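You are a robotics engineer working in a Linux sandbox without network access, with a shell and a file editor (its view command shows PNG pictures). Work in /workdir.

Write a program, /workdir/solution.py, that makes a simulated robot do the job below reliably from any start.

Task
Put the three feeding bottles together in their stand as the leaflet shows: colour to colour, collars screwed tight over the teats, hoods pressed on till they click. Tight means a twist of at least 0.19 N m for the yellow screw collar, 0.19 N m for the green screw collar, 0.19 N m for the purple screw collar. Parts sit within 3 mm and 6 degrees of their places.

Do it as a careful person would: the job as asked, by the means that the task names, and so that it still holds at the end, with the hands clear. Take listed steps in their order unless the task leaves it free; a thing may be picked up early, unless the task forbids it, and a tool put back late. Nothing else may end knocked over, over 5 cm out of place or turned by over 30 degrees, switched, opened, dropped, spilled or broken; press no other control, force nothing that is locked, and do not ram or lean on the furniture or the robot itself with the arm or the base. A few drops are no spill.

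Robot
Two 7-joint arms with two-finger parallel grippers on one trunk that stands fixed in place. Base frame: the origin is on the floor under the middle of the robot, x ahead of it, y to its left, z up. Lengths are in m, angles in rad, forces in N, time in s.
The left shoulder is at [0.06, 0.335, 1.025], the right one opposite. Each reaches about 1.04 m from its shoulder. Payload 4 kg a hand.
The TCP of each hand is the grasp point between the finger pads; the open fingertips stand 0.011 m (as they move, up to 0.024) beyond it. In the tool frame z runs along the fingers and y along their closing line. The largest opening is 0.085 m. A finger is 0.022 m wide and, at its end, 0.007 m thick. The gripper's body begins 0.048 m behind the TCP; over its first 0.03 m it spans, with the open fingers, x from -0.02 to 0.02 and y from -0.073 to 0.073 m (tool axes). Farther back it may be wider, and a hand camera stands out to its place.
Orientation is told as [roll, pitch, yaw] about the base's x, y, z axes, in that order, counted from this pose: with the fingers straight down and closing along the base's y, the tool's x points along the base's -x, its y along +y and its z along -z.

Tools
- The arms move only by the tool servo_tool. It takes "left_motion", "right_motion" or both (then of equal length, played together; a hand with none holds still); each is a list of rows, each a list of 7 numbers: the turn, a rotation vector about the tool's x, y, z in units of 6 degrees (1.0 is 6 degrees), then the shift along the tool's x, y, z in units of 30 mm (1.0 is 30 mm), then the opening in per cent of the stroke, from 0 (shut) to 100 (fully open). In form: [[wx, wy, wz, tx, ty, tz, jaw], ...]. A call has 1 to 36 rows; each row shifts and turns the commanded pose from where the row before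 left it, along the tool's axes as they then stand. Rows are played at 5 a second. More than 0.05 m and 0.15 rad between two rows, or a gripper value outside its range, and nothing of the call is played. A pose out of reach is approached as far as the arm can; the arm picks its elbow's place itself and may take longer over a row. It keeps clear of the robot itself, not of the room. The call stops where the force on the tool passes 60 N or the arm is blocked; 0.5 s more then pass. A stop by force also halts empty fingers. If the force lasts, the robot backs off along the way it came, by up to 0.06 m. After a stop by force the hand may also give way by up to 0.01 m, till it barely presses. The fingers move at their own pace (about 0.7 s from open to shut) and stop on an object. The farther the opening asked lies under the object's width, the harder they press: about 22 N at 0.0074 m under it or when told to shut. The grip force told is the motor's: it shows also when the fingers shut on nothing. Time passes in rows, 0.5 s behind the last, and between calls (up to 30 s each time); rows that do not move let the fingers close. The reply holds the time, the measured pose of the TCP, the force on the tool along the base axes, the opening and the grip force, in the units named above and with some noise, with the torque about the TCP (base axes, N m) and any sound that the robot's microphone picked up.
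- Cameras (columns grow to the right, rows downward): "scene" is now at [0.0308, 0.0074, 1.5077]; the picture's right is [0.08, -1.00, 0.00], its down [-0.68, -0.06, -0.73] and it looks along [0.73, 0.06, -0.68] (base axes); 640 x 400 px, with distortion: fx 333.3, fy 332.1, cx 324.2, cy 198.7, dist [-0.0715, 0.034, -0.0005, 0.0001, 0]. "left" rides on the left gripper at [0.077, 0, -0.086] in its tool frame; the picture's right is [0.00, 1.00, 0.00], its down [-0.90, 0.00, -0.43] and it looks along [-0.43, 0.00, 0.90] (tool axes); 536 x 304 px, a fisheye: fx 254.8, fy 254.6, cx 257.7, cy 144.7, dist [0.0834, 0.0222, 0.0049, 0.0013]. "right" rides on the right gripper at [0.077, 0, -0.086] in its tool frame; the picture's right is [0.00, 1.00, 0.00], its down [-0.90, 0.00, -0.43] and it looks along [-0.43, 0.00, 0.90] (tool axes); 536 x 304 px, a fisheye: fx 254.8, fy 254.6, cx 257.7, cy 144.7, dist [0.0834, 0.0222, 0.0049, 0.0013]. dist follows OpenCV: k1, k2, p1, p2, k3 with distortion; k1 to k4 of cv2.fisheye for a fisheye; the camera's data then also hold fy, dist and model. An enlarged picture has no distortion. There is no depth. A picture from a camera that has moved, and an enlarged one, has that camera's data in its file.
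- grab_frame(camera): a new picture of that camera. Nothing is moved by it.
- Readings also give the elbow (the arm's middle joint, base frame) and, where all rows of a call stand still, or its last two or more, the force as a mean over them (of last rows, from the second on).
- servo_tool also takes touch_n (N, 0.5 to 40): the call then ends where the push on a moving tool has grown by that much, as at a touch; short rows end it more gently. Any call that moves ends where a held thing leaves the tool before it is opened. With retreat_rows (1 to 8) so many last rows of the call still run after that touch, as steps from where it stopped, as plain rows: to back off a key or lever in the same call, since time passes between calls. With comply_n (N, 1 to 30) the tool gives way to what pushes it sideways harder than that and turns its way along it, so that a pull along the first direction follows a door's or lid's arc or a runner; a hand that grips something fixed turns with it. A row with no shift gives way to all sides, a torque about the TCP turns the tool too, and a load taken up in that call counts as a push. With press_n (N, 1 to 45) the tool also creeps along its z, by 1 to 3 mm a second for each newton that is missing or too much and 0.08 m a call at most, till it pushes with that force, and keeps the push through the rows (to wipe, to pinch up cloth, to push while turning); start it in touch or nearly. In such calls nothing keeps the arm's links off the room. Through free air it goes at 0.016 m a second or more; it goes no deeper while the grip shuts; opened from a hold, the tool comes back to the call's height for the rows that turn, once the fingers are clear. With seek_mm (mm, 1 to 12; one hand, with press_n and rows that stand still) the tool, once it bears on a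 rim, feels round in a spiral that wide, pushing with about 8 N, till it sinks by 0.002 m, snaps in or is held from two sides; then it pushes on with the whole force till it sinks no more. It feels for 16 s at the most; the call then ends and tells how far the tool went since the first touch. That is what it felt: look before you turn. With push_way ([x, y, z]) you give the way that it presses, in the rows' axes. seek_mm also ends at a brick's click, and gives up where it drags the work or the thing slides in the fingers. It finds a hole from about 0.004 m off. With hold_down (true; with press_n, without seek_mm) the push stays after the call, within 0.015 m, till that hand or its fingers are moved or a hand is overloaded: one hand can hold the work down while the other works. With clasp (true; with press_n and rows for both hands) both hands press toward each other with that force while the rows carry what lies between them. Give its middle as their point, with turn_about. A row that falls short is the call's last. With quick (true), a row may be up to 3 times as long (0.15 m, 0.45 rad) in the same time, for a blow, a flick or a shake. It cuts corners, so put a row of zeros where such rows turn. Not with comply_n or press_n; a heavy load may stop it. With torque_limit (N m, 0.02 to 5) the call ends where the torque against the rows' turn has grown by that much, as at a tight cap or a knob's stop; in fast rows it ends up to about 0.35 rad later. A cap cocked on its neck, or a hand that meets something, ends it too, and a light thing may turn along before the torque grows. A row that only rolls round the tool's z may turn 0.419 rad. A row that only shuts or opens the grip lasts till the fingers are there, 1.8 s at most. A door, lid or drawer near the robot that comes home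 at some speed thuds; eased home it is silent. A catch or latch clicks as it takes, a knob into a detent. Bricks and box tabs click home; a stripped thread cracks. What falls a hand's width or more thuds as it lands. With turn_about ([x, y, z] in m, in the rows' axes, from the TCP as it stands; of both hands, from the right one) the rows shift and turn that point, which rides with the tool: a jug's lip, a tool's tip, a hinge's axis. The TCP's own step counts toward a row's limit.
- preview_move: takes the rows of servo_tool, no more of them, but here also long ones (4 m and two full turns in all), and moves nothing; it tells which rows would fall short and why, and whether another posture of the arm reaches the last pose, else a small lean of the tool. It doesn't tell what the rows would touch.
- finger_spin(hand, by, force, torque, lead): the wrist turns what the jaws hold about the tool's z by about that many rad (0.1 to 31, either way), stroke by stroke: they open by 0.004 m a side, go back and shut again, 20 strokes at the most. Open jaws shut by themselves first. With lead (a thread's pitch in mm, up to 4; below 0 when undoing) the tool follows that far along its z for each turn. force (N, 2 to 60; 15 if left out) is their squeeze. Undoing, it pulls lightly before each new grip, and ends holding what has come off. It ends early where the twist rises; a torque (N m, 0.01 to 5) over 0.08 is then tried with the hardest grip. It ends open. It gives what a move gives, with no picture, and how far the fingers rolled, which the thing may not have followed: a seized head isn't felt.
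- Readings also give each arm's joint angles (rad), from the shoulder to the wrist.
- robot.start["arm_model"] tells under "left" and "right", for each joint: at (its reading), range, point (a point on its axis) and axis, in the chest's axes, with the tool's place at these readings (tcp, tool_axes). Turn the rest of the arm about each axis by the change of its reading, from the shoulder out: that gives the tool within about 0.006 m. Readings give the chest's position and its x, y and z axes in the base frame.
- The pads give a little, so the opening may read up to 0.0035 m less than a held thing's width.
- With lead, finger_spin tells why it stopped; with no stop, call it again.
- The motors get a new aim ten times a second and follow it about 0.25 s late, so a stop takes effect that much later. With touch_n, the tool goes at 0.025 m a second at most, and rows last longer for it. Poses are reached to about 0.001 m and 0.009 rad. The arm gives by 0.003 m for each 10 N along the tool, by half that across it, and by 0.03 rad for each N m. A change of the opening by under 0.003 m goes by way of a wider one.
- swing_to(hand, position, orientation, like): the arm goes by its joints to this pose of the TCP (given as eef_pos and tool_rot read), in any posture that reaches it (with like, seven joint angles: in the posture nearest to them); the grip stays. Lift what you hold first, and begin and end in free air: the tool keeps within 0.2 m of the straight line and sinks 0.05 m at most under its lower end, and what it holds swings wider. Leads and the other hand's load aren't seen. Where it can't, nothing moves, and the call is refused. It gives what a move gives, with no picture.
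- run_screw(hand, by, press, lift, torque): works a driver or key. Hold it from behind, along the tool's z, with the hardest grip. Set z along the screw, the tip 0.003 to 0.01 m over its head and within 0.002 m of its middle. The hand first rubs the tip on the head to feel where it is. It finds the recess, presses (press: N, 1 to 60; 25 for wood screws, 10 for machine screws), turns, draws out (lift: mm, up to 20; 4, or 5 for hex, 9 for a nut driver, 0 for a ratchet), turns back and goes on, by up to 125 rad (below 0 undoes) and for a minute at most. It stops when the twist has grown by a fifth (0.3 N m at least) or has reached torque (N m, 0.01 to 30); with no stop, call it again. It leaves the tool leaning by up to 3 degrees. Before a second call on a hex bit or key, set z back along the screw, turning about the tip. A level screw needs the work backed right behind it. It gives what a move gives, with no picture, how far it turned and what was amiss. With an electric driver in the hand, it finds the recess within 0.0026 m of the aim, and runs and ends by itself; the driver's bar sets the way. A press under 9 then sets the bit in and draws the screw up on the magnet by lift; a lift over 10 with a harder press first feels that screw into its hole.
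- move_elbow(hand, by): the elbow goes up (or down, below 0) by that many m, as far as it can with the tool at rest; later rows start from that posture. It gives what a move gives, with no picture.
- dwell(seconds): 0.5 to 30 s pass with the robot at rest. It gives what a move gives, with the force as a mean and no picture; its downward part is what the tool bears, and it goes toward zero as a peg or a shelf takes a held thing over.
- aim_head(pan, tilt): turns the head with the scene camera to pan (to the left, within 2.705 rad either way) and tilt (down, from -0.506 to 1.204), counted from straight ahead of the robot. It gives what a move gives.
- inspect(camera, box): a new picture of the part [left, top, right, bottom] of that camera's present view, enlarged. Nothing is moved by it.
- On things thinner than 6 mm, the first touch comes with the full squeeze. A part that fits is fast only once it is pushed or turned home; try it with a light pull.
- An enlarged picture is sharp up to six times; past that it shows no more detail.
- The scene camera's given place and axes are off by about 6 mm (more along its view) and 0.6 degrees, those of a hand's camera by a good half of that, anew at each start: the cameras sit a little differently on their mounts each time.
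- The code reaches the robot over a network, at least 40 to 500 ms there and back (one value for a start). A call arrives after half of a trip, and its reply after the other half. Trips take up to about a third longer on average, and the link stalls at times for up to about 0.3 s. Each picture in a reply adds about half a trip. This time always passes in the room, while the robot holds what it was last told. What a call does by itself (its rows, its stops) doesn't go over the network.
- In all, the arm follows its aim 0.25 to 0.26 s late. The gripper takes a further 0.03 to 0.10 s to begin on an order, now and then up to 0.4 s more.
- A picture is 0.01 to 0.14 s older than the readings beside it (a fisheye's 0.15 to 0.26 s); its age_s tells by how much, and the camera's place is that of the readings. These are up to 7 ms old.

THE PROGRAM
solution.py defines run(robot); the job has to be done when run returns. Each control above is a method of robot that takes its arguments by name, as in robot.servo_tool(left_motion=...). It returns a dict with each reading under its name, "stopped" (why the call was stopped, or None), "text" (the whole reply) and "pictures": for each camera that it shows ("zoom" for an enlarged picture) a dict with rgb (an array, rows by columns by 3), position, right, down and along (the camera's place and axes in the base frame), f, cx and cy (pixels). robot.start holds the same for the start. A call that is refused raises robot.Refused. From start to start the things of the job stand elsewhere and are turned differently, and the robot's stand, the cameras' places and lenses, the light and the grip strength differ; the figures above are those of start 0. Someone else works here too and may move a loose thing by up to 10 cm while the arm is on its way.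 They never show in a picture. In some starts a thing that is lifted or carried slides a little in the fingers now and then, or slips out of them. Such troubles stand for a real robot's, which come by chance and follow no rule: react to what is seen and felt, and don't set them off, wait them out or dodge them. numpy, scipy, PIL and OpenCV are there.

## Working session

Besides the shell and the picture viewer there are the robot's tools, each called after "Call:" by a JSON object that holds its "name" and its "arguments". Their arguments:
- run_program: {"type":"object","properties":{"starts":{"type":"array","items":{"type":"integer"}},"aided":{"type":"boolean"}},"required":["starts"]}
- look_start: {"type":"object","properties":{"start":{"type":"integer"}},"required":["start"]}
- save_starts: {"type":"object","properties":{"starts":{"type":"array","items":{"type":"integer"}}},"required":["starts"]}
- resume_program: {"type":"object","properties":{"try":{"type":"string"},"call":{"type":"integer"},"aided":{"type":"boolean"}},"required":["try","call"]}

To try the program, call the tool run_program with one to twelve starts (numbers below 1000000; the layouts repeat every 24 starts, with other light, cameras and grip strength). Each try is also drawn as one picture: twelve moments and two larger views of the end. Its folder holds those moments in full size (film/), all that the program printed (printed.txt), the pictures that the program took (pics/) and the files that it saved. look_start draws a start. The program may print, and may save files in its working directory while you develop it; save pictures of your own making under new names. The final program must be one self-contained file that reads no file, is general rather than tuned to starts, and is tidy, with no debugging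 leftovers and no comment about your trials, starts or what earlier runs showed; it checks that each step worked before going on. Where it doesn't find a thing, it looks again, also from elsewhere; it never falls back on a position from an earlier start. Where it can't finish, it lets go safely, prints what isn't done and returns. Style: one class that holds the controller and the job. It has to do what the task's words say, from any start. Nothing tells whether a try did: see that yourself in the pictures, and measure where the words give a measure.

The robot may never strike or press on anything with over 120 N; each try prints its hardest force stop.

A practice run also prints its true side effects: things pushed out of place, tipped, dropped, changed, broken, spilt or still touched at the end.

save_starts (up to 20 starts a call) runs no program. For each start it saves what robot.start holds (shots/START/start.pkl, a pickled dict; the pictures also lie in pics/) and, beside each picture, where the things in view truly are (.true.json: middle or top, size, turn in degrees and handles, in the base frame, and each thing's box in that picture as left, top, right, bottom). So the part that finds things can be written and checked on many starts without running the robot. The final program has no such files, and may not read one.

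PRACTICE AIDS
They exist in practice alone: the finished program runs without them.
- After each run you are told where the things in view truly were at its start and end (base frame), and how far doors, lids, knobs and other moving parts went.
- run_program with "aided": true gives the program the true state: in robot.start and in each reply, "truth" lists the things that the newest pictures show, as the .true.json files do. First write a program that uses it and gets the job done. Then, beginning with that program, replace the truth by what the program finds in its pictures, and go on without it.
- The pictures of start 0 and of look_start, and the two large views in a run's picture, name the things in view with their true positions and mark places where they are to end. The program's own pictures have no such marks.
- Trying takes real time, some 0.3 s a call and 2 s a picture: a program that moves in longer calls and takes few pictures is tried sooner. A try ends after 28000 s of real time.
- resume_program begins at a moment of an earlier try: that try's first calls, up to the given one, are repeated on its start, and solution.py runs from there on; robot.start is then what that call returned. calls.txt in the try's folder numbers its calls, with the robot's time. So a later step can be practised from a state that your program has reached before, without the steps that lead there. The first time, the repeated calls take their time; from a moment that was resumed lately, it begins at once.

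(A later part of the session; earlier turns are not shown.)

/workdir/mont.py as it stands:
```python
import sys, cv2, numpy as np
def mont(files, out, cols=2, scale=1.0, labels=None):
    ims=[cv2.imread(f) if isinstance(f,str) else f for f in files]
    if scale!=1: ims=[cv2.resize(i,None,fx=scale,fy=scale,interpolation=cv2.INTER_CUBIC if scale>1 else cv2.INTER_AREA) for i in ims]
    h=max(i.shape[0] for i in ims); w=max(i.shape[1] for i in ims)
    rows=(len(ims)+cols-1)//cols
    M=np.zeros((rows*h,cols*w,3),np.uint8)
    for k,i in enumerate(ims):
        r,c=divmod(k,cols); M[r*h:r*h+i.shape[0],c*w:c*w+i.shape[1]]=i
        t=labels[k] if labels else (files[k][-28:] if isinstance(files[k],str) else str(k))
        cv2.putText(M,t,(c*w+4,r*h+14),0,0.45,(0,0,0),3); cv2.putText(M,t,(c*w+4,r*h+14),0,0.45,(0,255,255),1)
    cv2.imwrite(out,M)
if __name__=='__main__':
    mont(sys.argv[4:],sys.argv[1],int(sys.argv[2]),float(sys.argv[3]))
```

View /workdir/view/b.png

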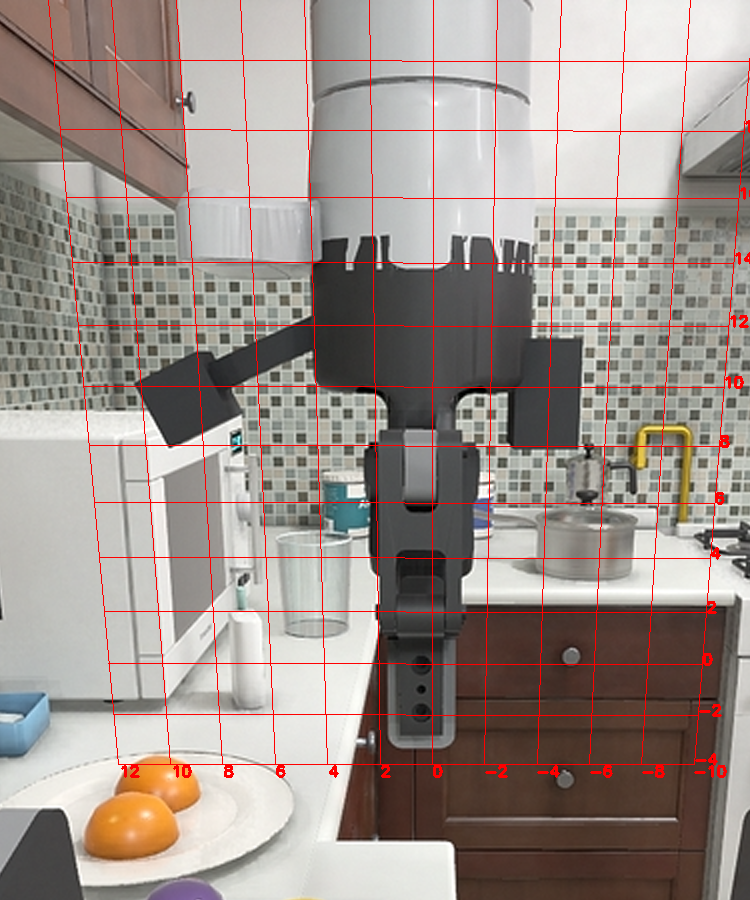

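```bash
cd /workdir; ls; cat devbase.py; cat layouts.py; cat fetch.py; cat exp11.py
```

```text
devbase.py
exp1.py
exp10.py
exp11.py
exp2.py
exp3.py
exp4.py
exp5.py
exp6.py
exp7.py
exp8.py
exp9.py
fetch.py
layouts.py
mont.py
pics
runs
shots
showlog.py
solution.py
start0
view
import time, json, pickle
import numpy as np, cv2
from scipy.spatial.transform import Rotation as Rot
np.set_printoptions(precision=4,suppress=True,linewidth=200)
LOG=open('log.txt','w')
import builtins
def print(*a,**k): builtins.print(*a,file=LOG,flush=True)
R0=np.diag([-1.,1,-1])
def down(yaw=0,pitch=0,roll=0): return Rot.from_euler('xyz',[roll,pitch,yaw]).as_matrix()@R0
class Dev:
    def __init__(s,robot):
        s.robot=robot; s.r=robot.start; s.truth={}
        s.jaw={h:float(np.clip(s.r[h+'_opening']/0.085*100,0,100)) for h in('left','right')}
        s.take(s.r)
        s.cmd={h:s.pose(h) for h in('left','right')}
    def take(s,r,tag=None):
        if 'left_eef_pos' in r: s.r=r
        tr=r.get('truth')
        if tr:
            if isinstance(tr,dict): tr=tr.get('things',tr)
            s.last_truth=tr
            for t in tr: s.truth[t['name']]=t
        return r
    def pose(s,h):
        return np.array(s.r[h+'_eef_pos']), Rot.from_euler('xyz',s.r[h+'_tool_rot']).as_matrix()@R0
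    def rows(s,h,ways,jaw=None,step=0.045,turn=0.14):
        p,R=s.cmd[h]; rows=[]
        if jaw is not None: s.jaw[h]=jaw
        for p1,R1 in ways:
            p1=np.array(p1,float)
            if R1 is None: R1=R
            rv=Rot.from_matrix(R.T@R1).as_rotvec()
            n=max(1,int(np.ceil(max(np.linalg.norm(p1-p)/step,np.linalg.norm(rv)/turn))))
            d=(p1-p)/n
            for i in range(n):
                rows.append([*(rv/n/np.radians(6)),*(R.T@d/0.03),s.jaw[h]])
                R=R@Rot.from_rotvec(rv/n).as_matrix()
            p=p1
        s.cmd[h]=(p,R)
        return [[float(v) for v in r] for r in rows]
    def play(s,h,rows,tag='',**k):
        for i in range(0,len(rows),36):
            t=time.time()
            r=s.take(s.robot.servo_tool(**{h+'_motion':rows[i:i+36]},**k))
            s.show(h,tag,r,t)
            if r['stopped'] or 'out of reach' in r['text'] or 'press_n' in k or 'comply_n' in k: s.cmd[h]=s.pose(h)
            if r['stopped']: break
        return r
    def show(s,h,tag,r,t=None):
        if getattr(s,'quiet',False): return
        std=('clock','left_','right_','chest','head')
        extra=[l for l in r['text'].split('\n') if not l.startswith(std) and 'joints allow' not in l and l!=r['stopped']]
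        print(f"[{r.get('clock')}] {h} {tag}",r[h+'_eef_pos'],r[h+'_tool_rot'],'F',r[h+'_contact_force'],'T',r[h+'_torque'],'o',r[h+'_opening'],'g',r[h+'_gripper_force'],'j7',r[h+'_joint angles'][6],(r['stopped'] or '')[:90],extra,'',flush=True)
    def go(s,h,p,R=None,jaw=None,step=0.045,tag='',turn=0.14,**k):
        return s.play(h,s.rows(h,[(p,R)],jaw,step,turn),tag,**k)
    def grip(s,h,jaw,n=1,**k):
        s.jaw[h]=jaw
        return s.play(h,[[0,0,0,0,0,0,jaw]]*n,'grip',**k)
    def call(s,name,h,**k):
        t=time.time(); r=s.take(getattr(s.robot,name)(**k)); s.show(h,name,r,t)
        if name!='dwell': s.cmd[h]=s.pose(h)
        return r
    def snap(s,cam,box=None):
        r=s.robot.inspect(camera=cam,box=box) if box else s.robot.grab_frame(camera=cam)
        s.take(r); return r
    def tell(s,*names,near=None):
        for t in s.last_truth:
            if any(n in t['name'] for n in names) and (near is None or np.linalg.norm(np.array(t['centre'][:2])-near[:2])<0.05): print('   TRUE',t['name'],t['centre'],t.get('yaw'),t.get('tilt'),t.get('foot_top_z'))
    def fine(s,h,p,R=None,n=3,off=np.zeros(3),**k):
        s.quiet=True; s.go(h,p,R,tag='fine0',**k)
        R=s.cmd[h][1]
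        for i in range(n):
            q,Q=s.pose(h); e=(np.array(p)+R@off)-(q+Q@off)
            if np.linalg.norm(e)<0.0004: break
            s.go(h,s.cmd[h][0]+e*0.7,tag='fine')
        s.quiet=False; s.show(h,'fine',s.r)
    def find(s,name,near):
        return min([np.array(t['centre']) for t in s.last_truth if name in t['name']],key=lambda c:np.linalg.norm(c[:2]-np.array(near[:2])))
import json,numpy as np,cv2
from mont import mont
def things(s):
    T={}
    for c in ['scene','left','right']:
        for t in json.load(open(f'/workdir/shots/{s}/pics/000_{c}.true.json'))['things']:
            if 'size' in t: T[(t['name'],tuple(t['centre']))]=t
    return list(T.values())
if __name__=='__main__':
  ims=[]
  for s in range(24):
    im=np.full((230,620,3),255,np.uint8)
    P=lambda x,y:(int((0.75-y)*480),int((0.87-x)*480))
    for x in (0.4,0.5,0.6,0.7,0.8): cv2.line(im,P(x,1),P(x,-1),(220,220,220))
    for y in np.arange(-0.5,0.8,0.1): cv2.line(im,P(0,y),P(1,y),(220,220,220) if abs(y)>.01 else (150,150,150))
    TT=things(s)
    names=[t['name'] for t in TT]
    print(s,len(TT),[ (t['name'],t['centre'],t['yaw']) for t in TT if 'stand' in t['name']],[ (t['name'],t['centre'],t.get('tilt',0),t['size']) for t in TT if t.get('tilt',0)!=0 or not any(k in t['name'] for k in ['stand','tray','teat','collar','hood','feeding bottle'])], sorted(set(t['foot_top_z'][0] for t in TT)))
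    for t in sorted(TT,key=lambda t:-t['size'][0]):
        n=t['name'];c=t['centre']
        col=(0,200,230) if 'yellow' in n else (0,160,0) if 'green' in n else (200,0,160) if 'purple' in n else (120,120,120)
        if t['size'][0]>0.1:
            a=np.radians(t['yaw']);u=np.array([np.cos(a),np.sin(a)])*t['size'][0]/2;v=np.array([-np.sin(a),np.cos(a)])*t['size'][1]/2
            cv2.polylines(im,[np.array([P(*(np.array(c[:2])+i*u+j*v)) for i,j in((1,1),(1,-1),(-1,-1),(-1,1))])],True,(0,0,0) if 'stand' in n else col)
            if 'stand' in n: cv2.circle(im,P(*(np.array(c[:2])-u*.66)),3,(0,200,230),-1)
        else:
            cv2.circle(im,P(*c[:2]),int(t['size'][0]*240),col,2)
            p=P(*c[:2]);cv2.putText(im,'T' if 'teat' in n else 'C' if 'collar' in n else 'H' if 'hood' in n else 'B',(p[0]-5,p[1]+5),0,.45,(0,0,0))
    ims.append(im)
  mont(ims,'view/a.png',3)
def fetch(d,h,name,near,ztcp,Y,zup,jaw=100,hover=0.07):
    b=np.array(near)
    d.go(h,[*d.cmd[h][0][:2],1.08],None,jaw=jaw,tag='up')
    d.go(h,[b[0],b[1],1.08],Y,tag='over')
    for i in range(3):
        d.go(h,[b[0],b[1],ztcp+hover],Y,tag='hover',touch_n=8)
        d.snap(h,[170,60,350,240]); c=d.find(name,b)
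        if np.linalg.norm(c[:2]-b[:2])<0.004: break
        print('MOVED',c); b=c
        d.go(h,[*d.cmd[h][0][:2],1.08],None); d.go(h,[b[0],b[1],1.08],None)
    d.fine(h,[b[0],b[1],ztcp],Y,touch_n=8)
    d.grip(h,0)
    d.go(h,[b[0],b[1],zup],Y,tag='up')
    d.snap(h); c=d.find(name,b); p,R=d.pose(h); off=R.T@(c-p); print('   in hand',off)
    return off
def run(robot):
    d=Dev(robot); L='left'; R='right'; d.jaw[R]=0; d.jaw[L]=0
    H=np.array([0.5225,0.028])
    for i in range(14):
        r=d.play(R,[[0,0,0.5,0,0,0,0]]+[[0,0,0,0,0,0,0]]*6,'turn')
        print('   L',r['left_torque'][2])
        if i%3==2: d.snap(R); d.tell('screw','green feed',near=H)
    d.grip(R,80); d.go(R,[*H,1.10],None)
    d.snap(R); d.tell('screw','green feed',near=H)
    d.grip(L,80); p,P=d.cmd[L]; d.go(L,p-0.08*P[:,2])
    d.go(L,[0.40,0.05,1.05],down(np.pi,0.8)); d.go(L,[0.40,0.2,1.12],down(np.pi,0))
    d.go(R,[0.45,-0.15,1.15],down(-1.0))
    d.go(R,[0.45,-0.15,1.15],down(-np.pi/2-1e-3))
    P=down(np.pi/2,np.radians(100))
    d.go(L,[0.45,0.15,1.15],down(np.pi/2,0.8));d.go(L,[0.45,0.10,1.20],P,jaw=100)
    for yaw in (-np.pi/2,-np.pi,):
        d.go(R,[0.45,-0.15,1.15],down(yaw))
        for jaw in (100,78):
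            d.grip(R,jaw); r=d.snap(L,[158,0,358,250]); print('POSE',d.r['right_eef_pos'],d.r['right_tool_rot'],d.r['right_opening'])
```

View /workdir/start0/pics/000_scene.png

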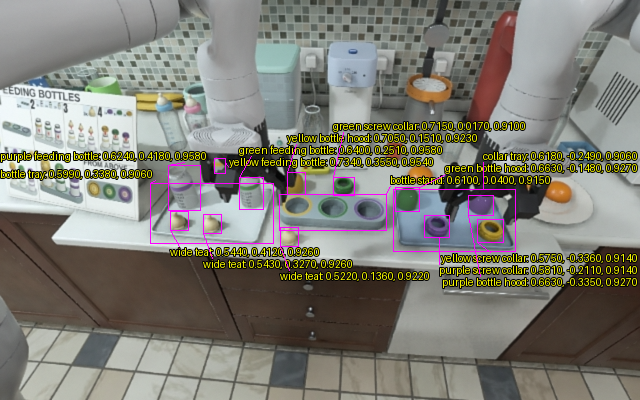

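```bash
cd /workdir; python3 layouts.py | cut -c1-220; cat mont.py; ls runs; ls runs/014*; ls pics | head
```

```text
0 16 [('bottle stand', [0.61, 0.04, 0.915], -90.0)] [] [0.9, 0.904]
1 16 [('bottle stand', [0.647, -0.034, 0.915], -145.0)] [] [0.9, 0.904]
2 16 [('bottle stand', [0.56, 0.09, 0.915], -90.0)] [] [0.9, 0.904, 0.905]
3 16 [('bottle stand', [0.56, 0.14, 0.915], -90.0)] [] [0.9, 0.904]
4 14 [('bottle stand', [0.66, 0.04, 0.915], -90.0)] [] [0.9, 0.904]
5 16 [('bottle stand', [0.561, 0.145, 0.915], -88.0)] [] [0.9, 0.904]
6 16 [('bottle stand', [0.56, 0.196, 0.915], -89.0)] [('squeezed orange peel', [0.735, -0.05, 0.913], 0, [0.072, 0.072, 0.027]), ('orange half', [0.68, -0.338, 0.922], 0, [0.072, 0.069, 0.034])] [0.9, 0.904, 0.905]
7 15 [('bottle stand', [0.61, 0.04, 0.915], -90.0)] [] [0.9, 0.904]
8 16 [('bottle stand', [0.523, 0.028, 0.915], -89.0)] [('squeezed orange peel', [0.735, -0.2, 0.913], 0, [0.072, 0.072, 0.027])] [0.9, 0.904]
9 14 [('bottle stand', [0.61, 0.14, 0.915], -90.0)] [] [0.9, 0.904]
10 15 [('bottle stand', [0.61, 0.09, 0.915], -90.0)] [] [0.9, 0.904]
11 16 [('bottle stand', [0.63, -0.02, 0.915], -124.0)] [] [0.9, 0.904]
12 15 [('bottle stand', [0.659, 0.077, 0.915], -90.0)] [('squeezed orange peel', [0.835, -0.15, 0.913], 0, [0.072, 0.072, 0.027])] [0.9, 0.904]
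13 15 [('bottle stand', [0.66, 0.14, 0.915], -90.0)] [] [0.9, 0.904]
14 16 [('bottle stand', [0.56, 0.14, 0.915], -90.0)] [('squeezed orange peel', [0.735, -0.1, 0.913], 0, [0.072, 0.072, 0.027])] [0.9, 0.904]
15 15 [('bottle stand', [0.61, 0.09, 0.915], -90.0)] [] [0.9, 0.904]
16 15 [('bottle stand', [0.61, 0.14, 0.915], -90.0)] [('squeezed orange peel', [0.785, -0.1, 0.913], 0, [0.072, 0.072, 0.027])] [0.9, 0.904]
17 16 [('bottle stand', [0.56, 0.14, 0.915], -90.0)] [] [0.9, 0.904]
18 16 [('bottle stand', [0.558, 0.196, 0.915], -93.0)] [('squeezed orange peel', [0.735, -0.05, 0.913], 0, [0.072, 0.072, 0.027]), ('orange half', [0.68, -0.338, 0.922], 0, [0.072, 0.069, 0.034])] [0.9, 0.904, 0.905]
19 14 [('bottle stand', [0.66, 0.04, 0.915], -90.0)] [] [0.9, 0.904]
20 14 [('bottle stand', [0.602, 0.186, 0.915], -90.0)] [] [0.9, 0.904]
21 15 [('bottle stand', [0.562, 0.038, 0.915], -88.0)] [] [0.9, 0.904]
22 14 [('bottle stand', [0.61, 0.14, 0.915], -90.0)] [] [0.9, 0.904]
23 14 [('bottle stand', [0.666, 0.099, 0.915], -99.0)] [] [0.9, 0.904]
import sys, cv2, numpy as np
def mont(files, out, cols=2, scale=1.0, labels=None):
    ims=[cv2.imread(f) if isinstance(f,str) else f for f in files]
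    if scale!=1: ims=[cv2.resize(i,None,fx=scale,fy=scale,interpolation=cv2.INTER_CUBIC if scale>1 else cv2.INTER_AREA) for i in ims]
    h=max(i.shape[0] for i in ims); w=max(i.shape[1] for i in ims)
    rows=(len(ims)+cols-1)//cols
    M=np.zeros((rows*h,cols*w,3),np.uint8)
    for k,i in enumerate(ims):
        r,c=divmod(k,cols); M[r*h:r*h+i.shape[0],c*w:c*w+i.shape[1]]=i
        t=labels[k] if labels else (files[k][-28:] if isinstance(files[k],str) else str(k))
        cv2.putText(M,t,(c*w+4,r*h+14),0,0.45,(0,0,0),3); cv2.putText(M,t,(c*w+4,r*h+14),0,0.45,(0,255,255),1)
    cv2.imwrite(out,M)
if __name__=='__main__':
    mont(sys.argv[4:],sys.argv[1],int(sys.argv[2]),float(sys.argv[3]))
003_start15
004_start0
005_start0
006_start0
007_start0
008_start8
009_start8
010_start8
011_start8
012_start8
013_start8
014_start8
calls.txt
film
film.png
log.txt
pics
printed.txt
solution.py
```

View /workdir/view/a.png

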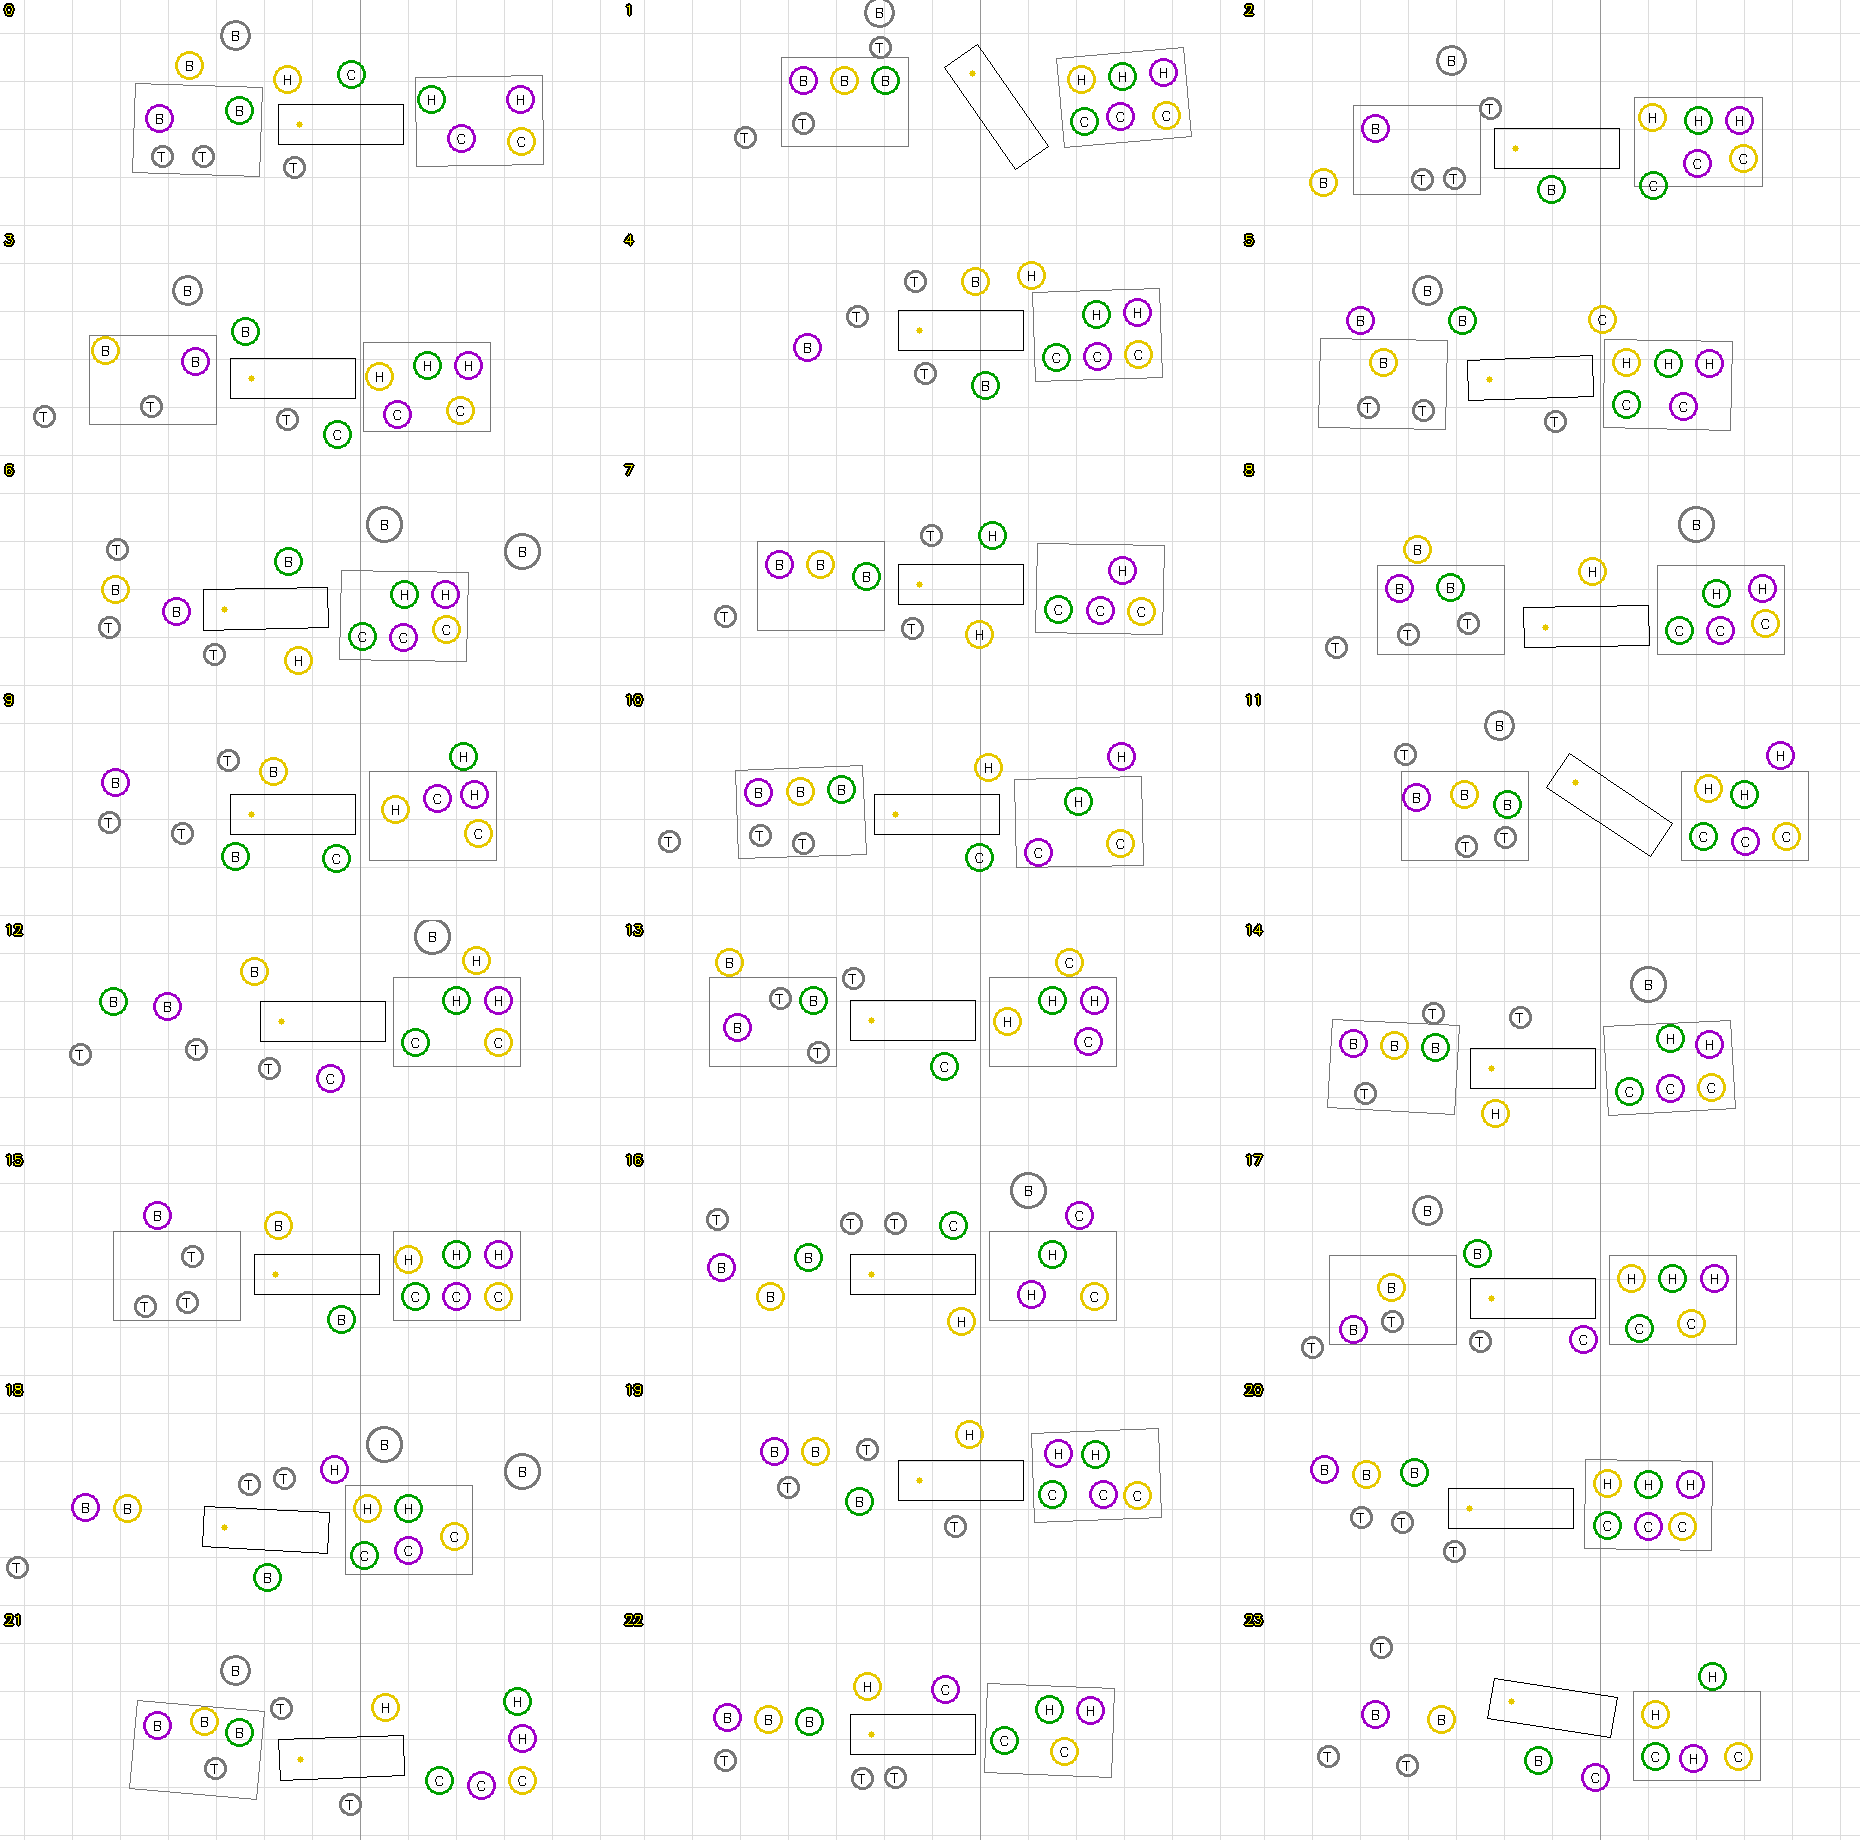

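```bash
cd /workdir; python3 mont.py view/b.png 3 1.2 shots/0/pics/000_left.png shots/1/pics/000_left.png shots/2/pics/000_left.png shots/3/pics/000_right.png shots/4/pics/000_right.png shots/5/pics/000_right.png shots/6/pics/000_left.png shots/7/pics/000_left.png shots/9/pics/000_left.png shots/10/pics/000_right.png shots/11/pics/000_right.png shots/12/pics/000_right.png; for d in runs/*; do echo $d $(ls $d/pics | grep png | wc -l); done
```

```text
runs/003_start15 10
runs/004_start0 13
runs/005_start0 15
runs/006_start0 15
runs/007_start0 11
runs/008_start8 22
runs/009_start8 2
runs/010_start8 21
runs/011_start8 21
runs/012_start8 13
runs/013_start8 10
runs/014_start8 9
```

View /workdir/view/b.png

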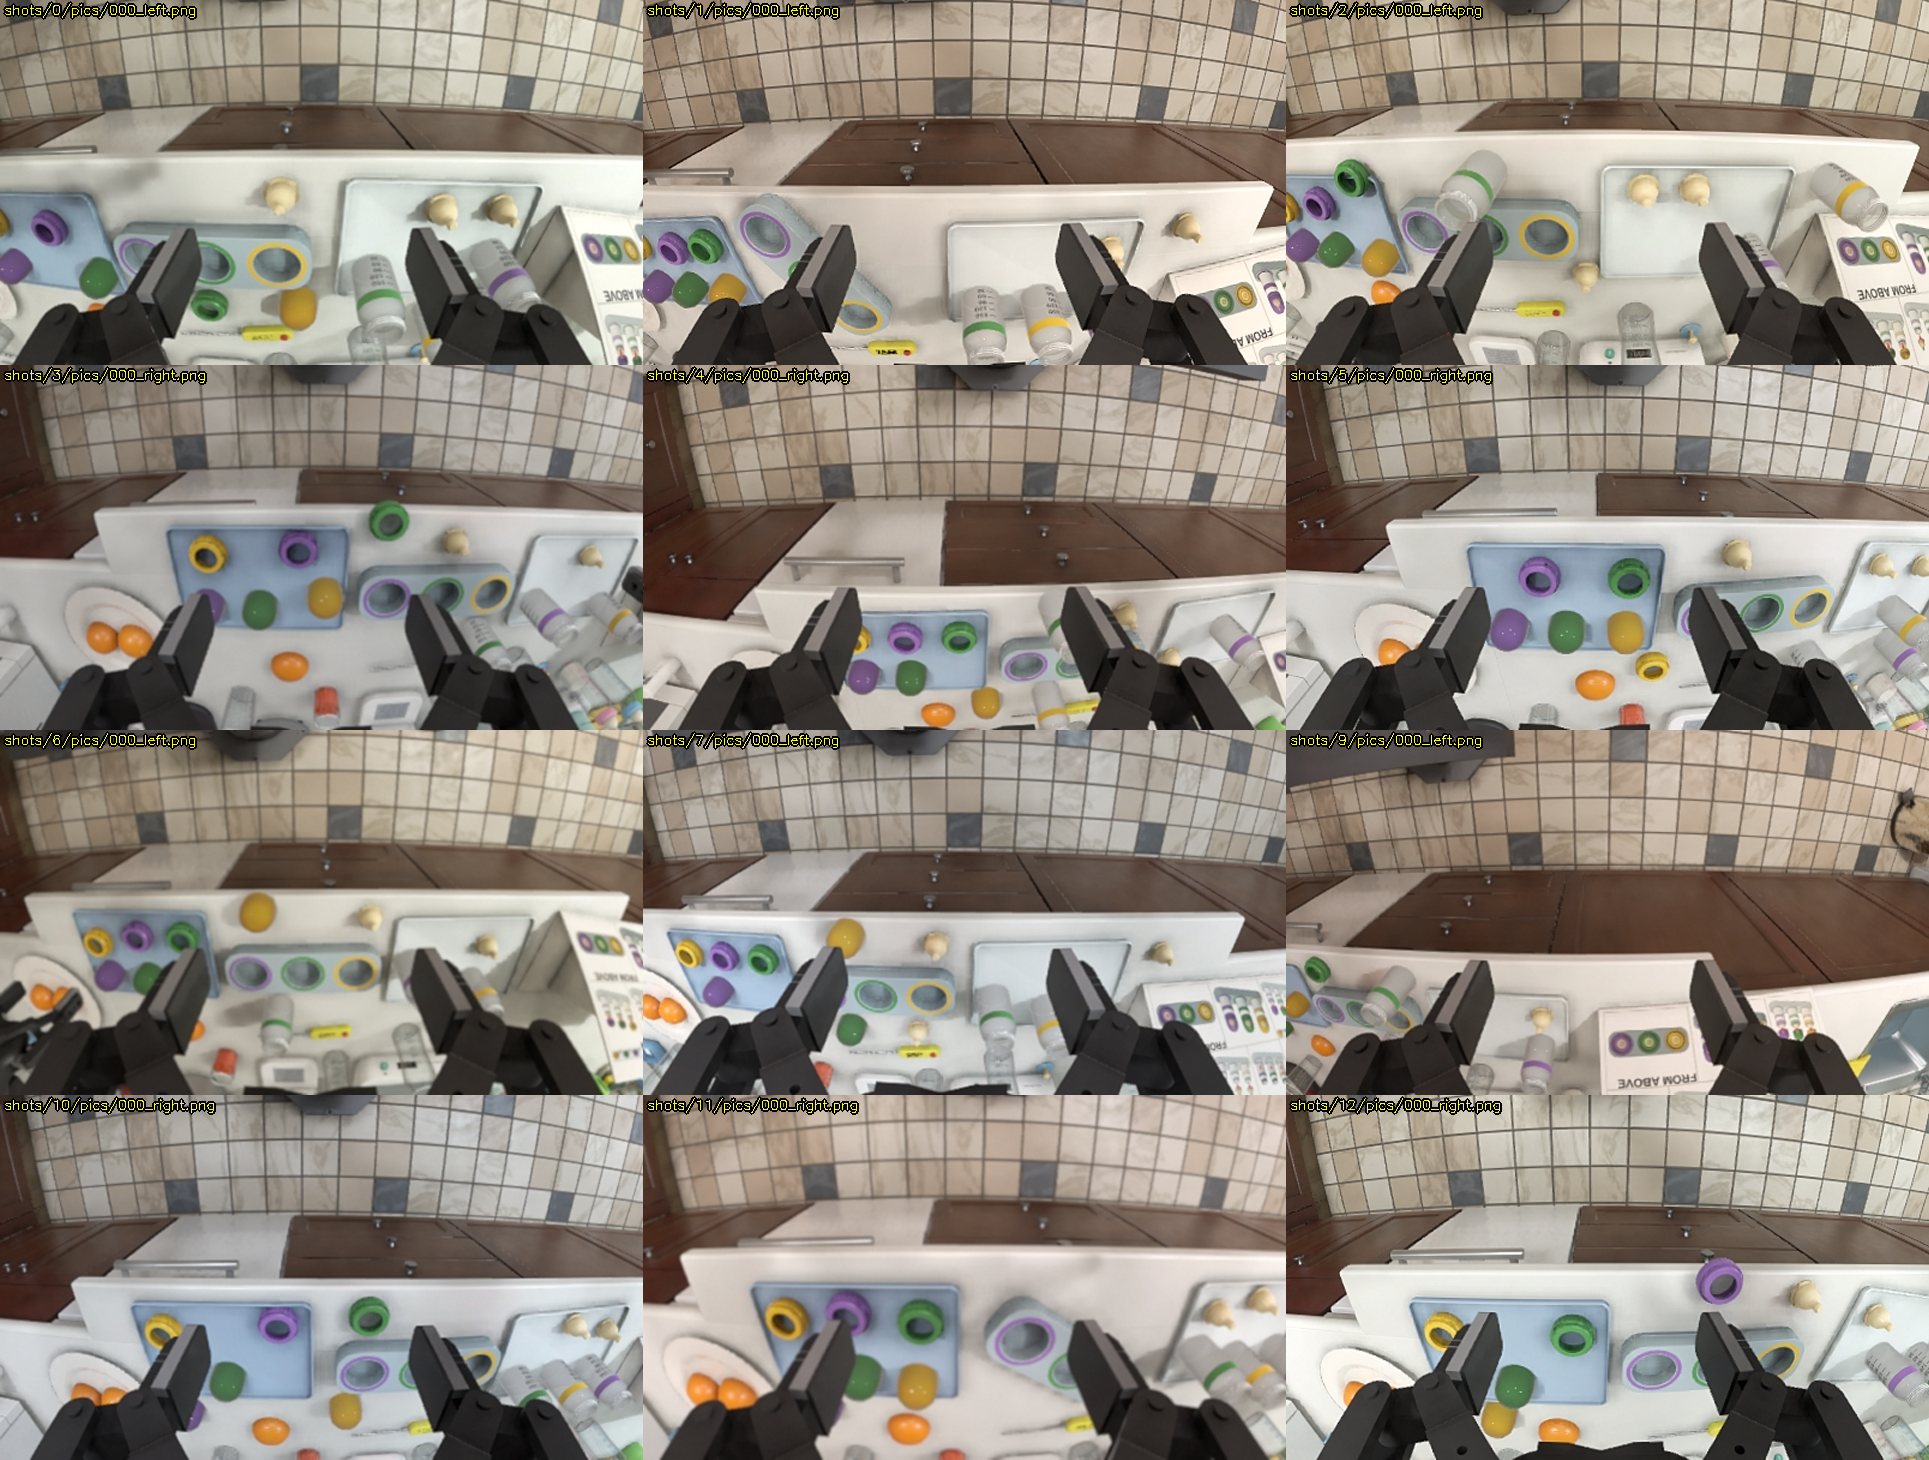

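```bash
cd /workdir; ls runs/008_start8/pics | head -70 | tr '\n' ' '; python3 - <<'E'
import glob
from mont import mont
f=sorted(glob.glob('runs/008_start8/pics/*zoom*.png'))[:12]
mont(f,'view/b.png',4,0.85)
E
```

```text
000_left.json 000_left.png 000_right.json 000_right.png 000_scene.json 000_scene.png 006_zoom.json 006_zoom.png 014_left.json 014_left.png 021_left.json 021_left.png 023_left.json 023_left.png 026_left.json 026_left.png 028_left.json 028_left.png 032_zoom.json 032_zoom.png 037_zoom.json 037_zoom.png 045_left.json 045_left.png 056_zoom.json 056_zoom.png 062_zoom.json 062_zoom.png 070_right.json 070_right.png 073_right.json 073_right.png 078_right.json 078_right.png 081_right.json 081_right.png 082_zoom.json 082_zoom.png 085_right.json 085_right.png 087_right.json 087_right.png 089_right.json 089_right.png 
```

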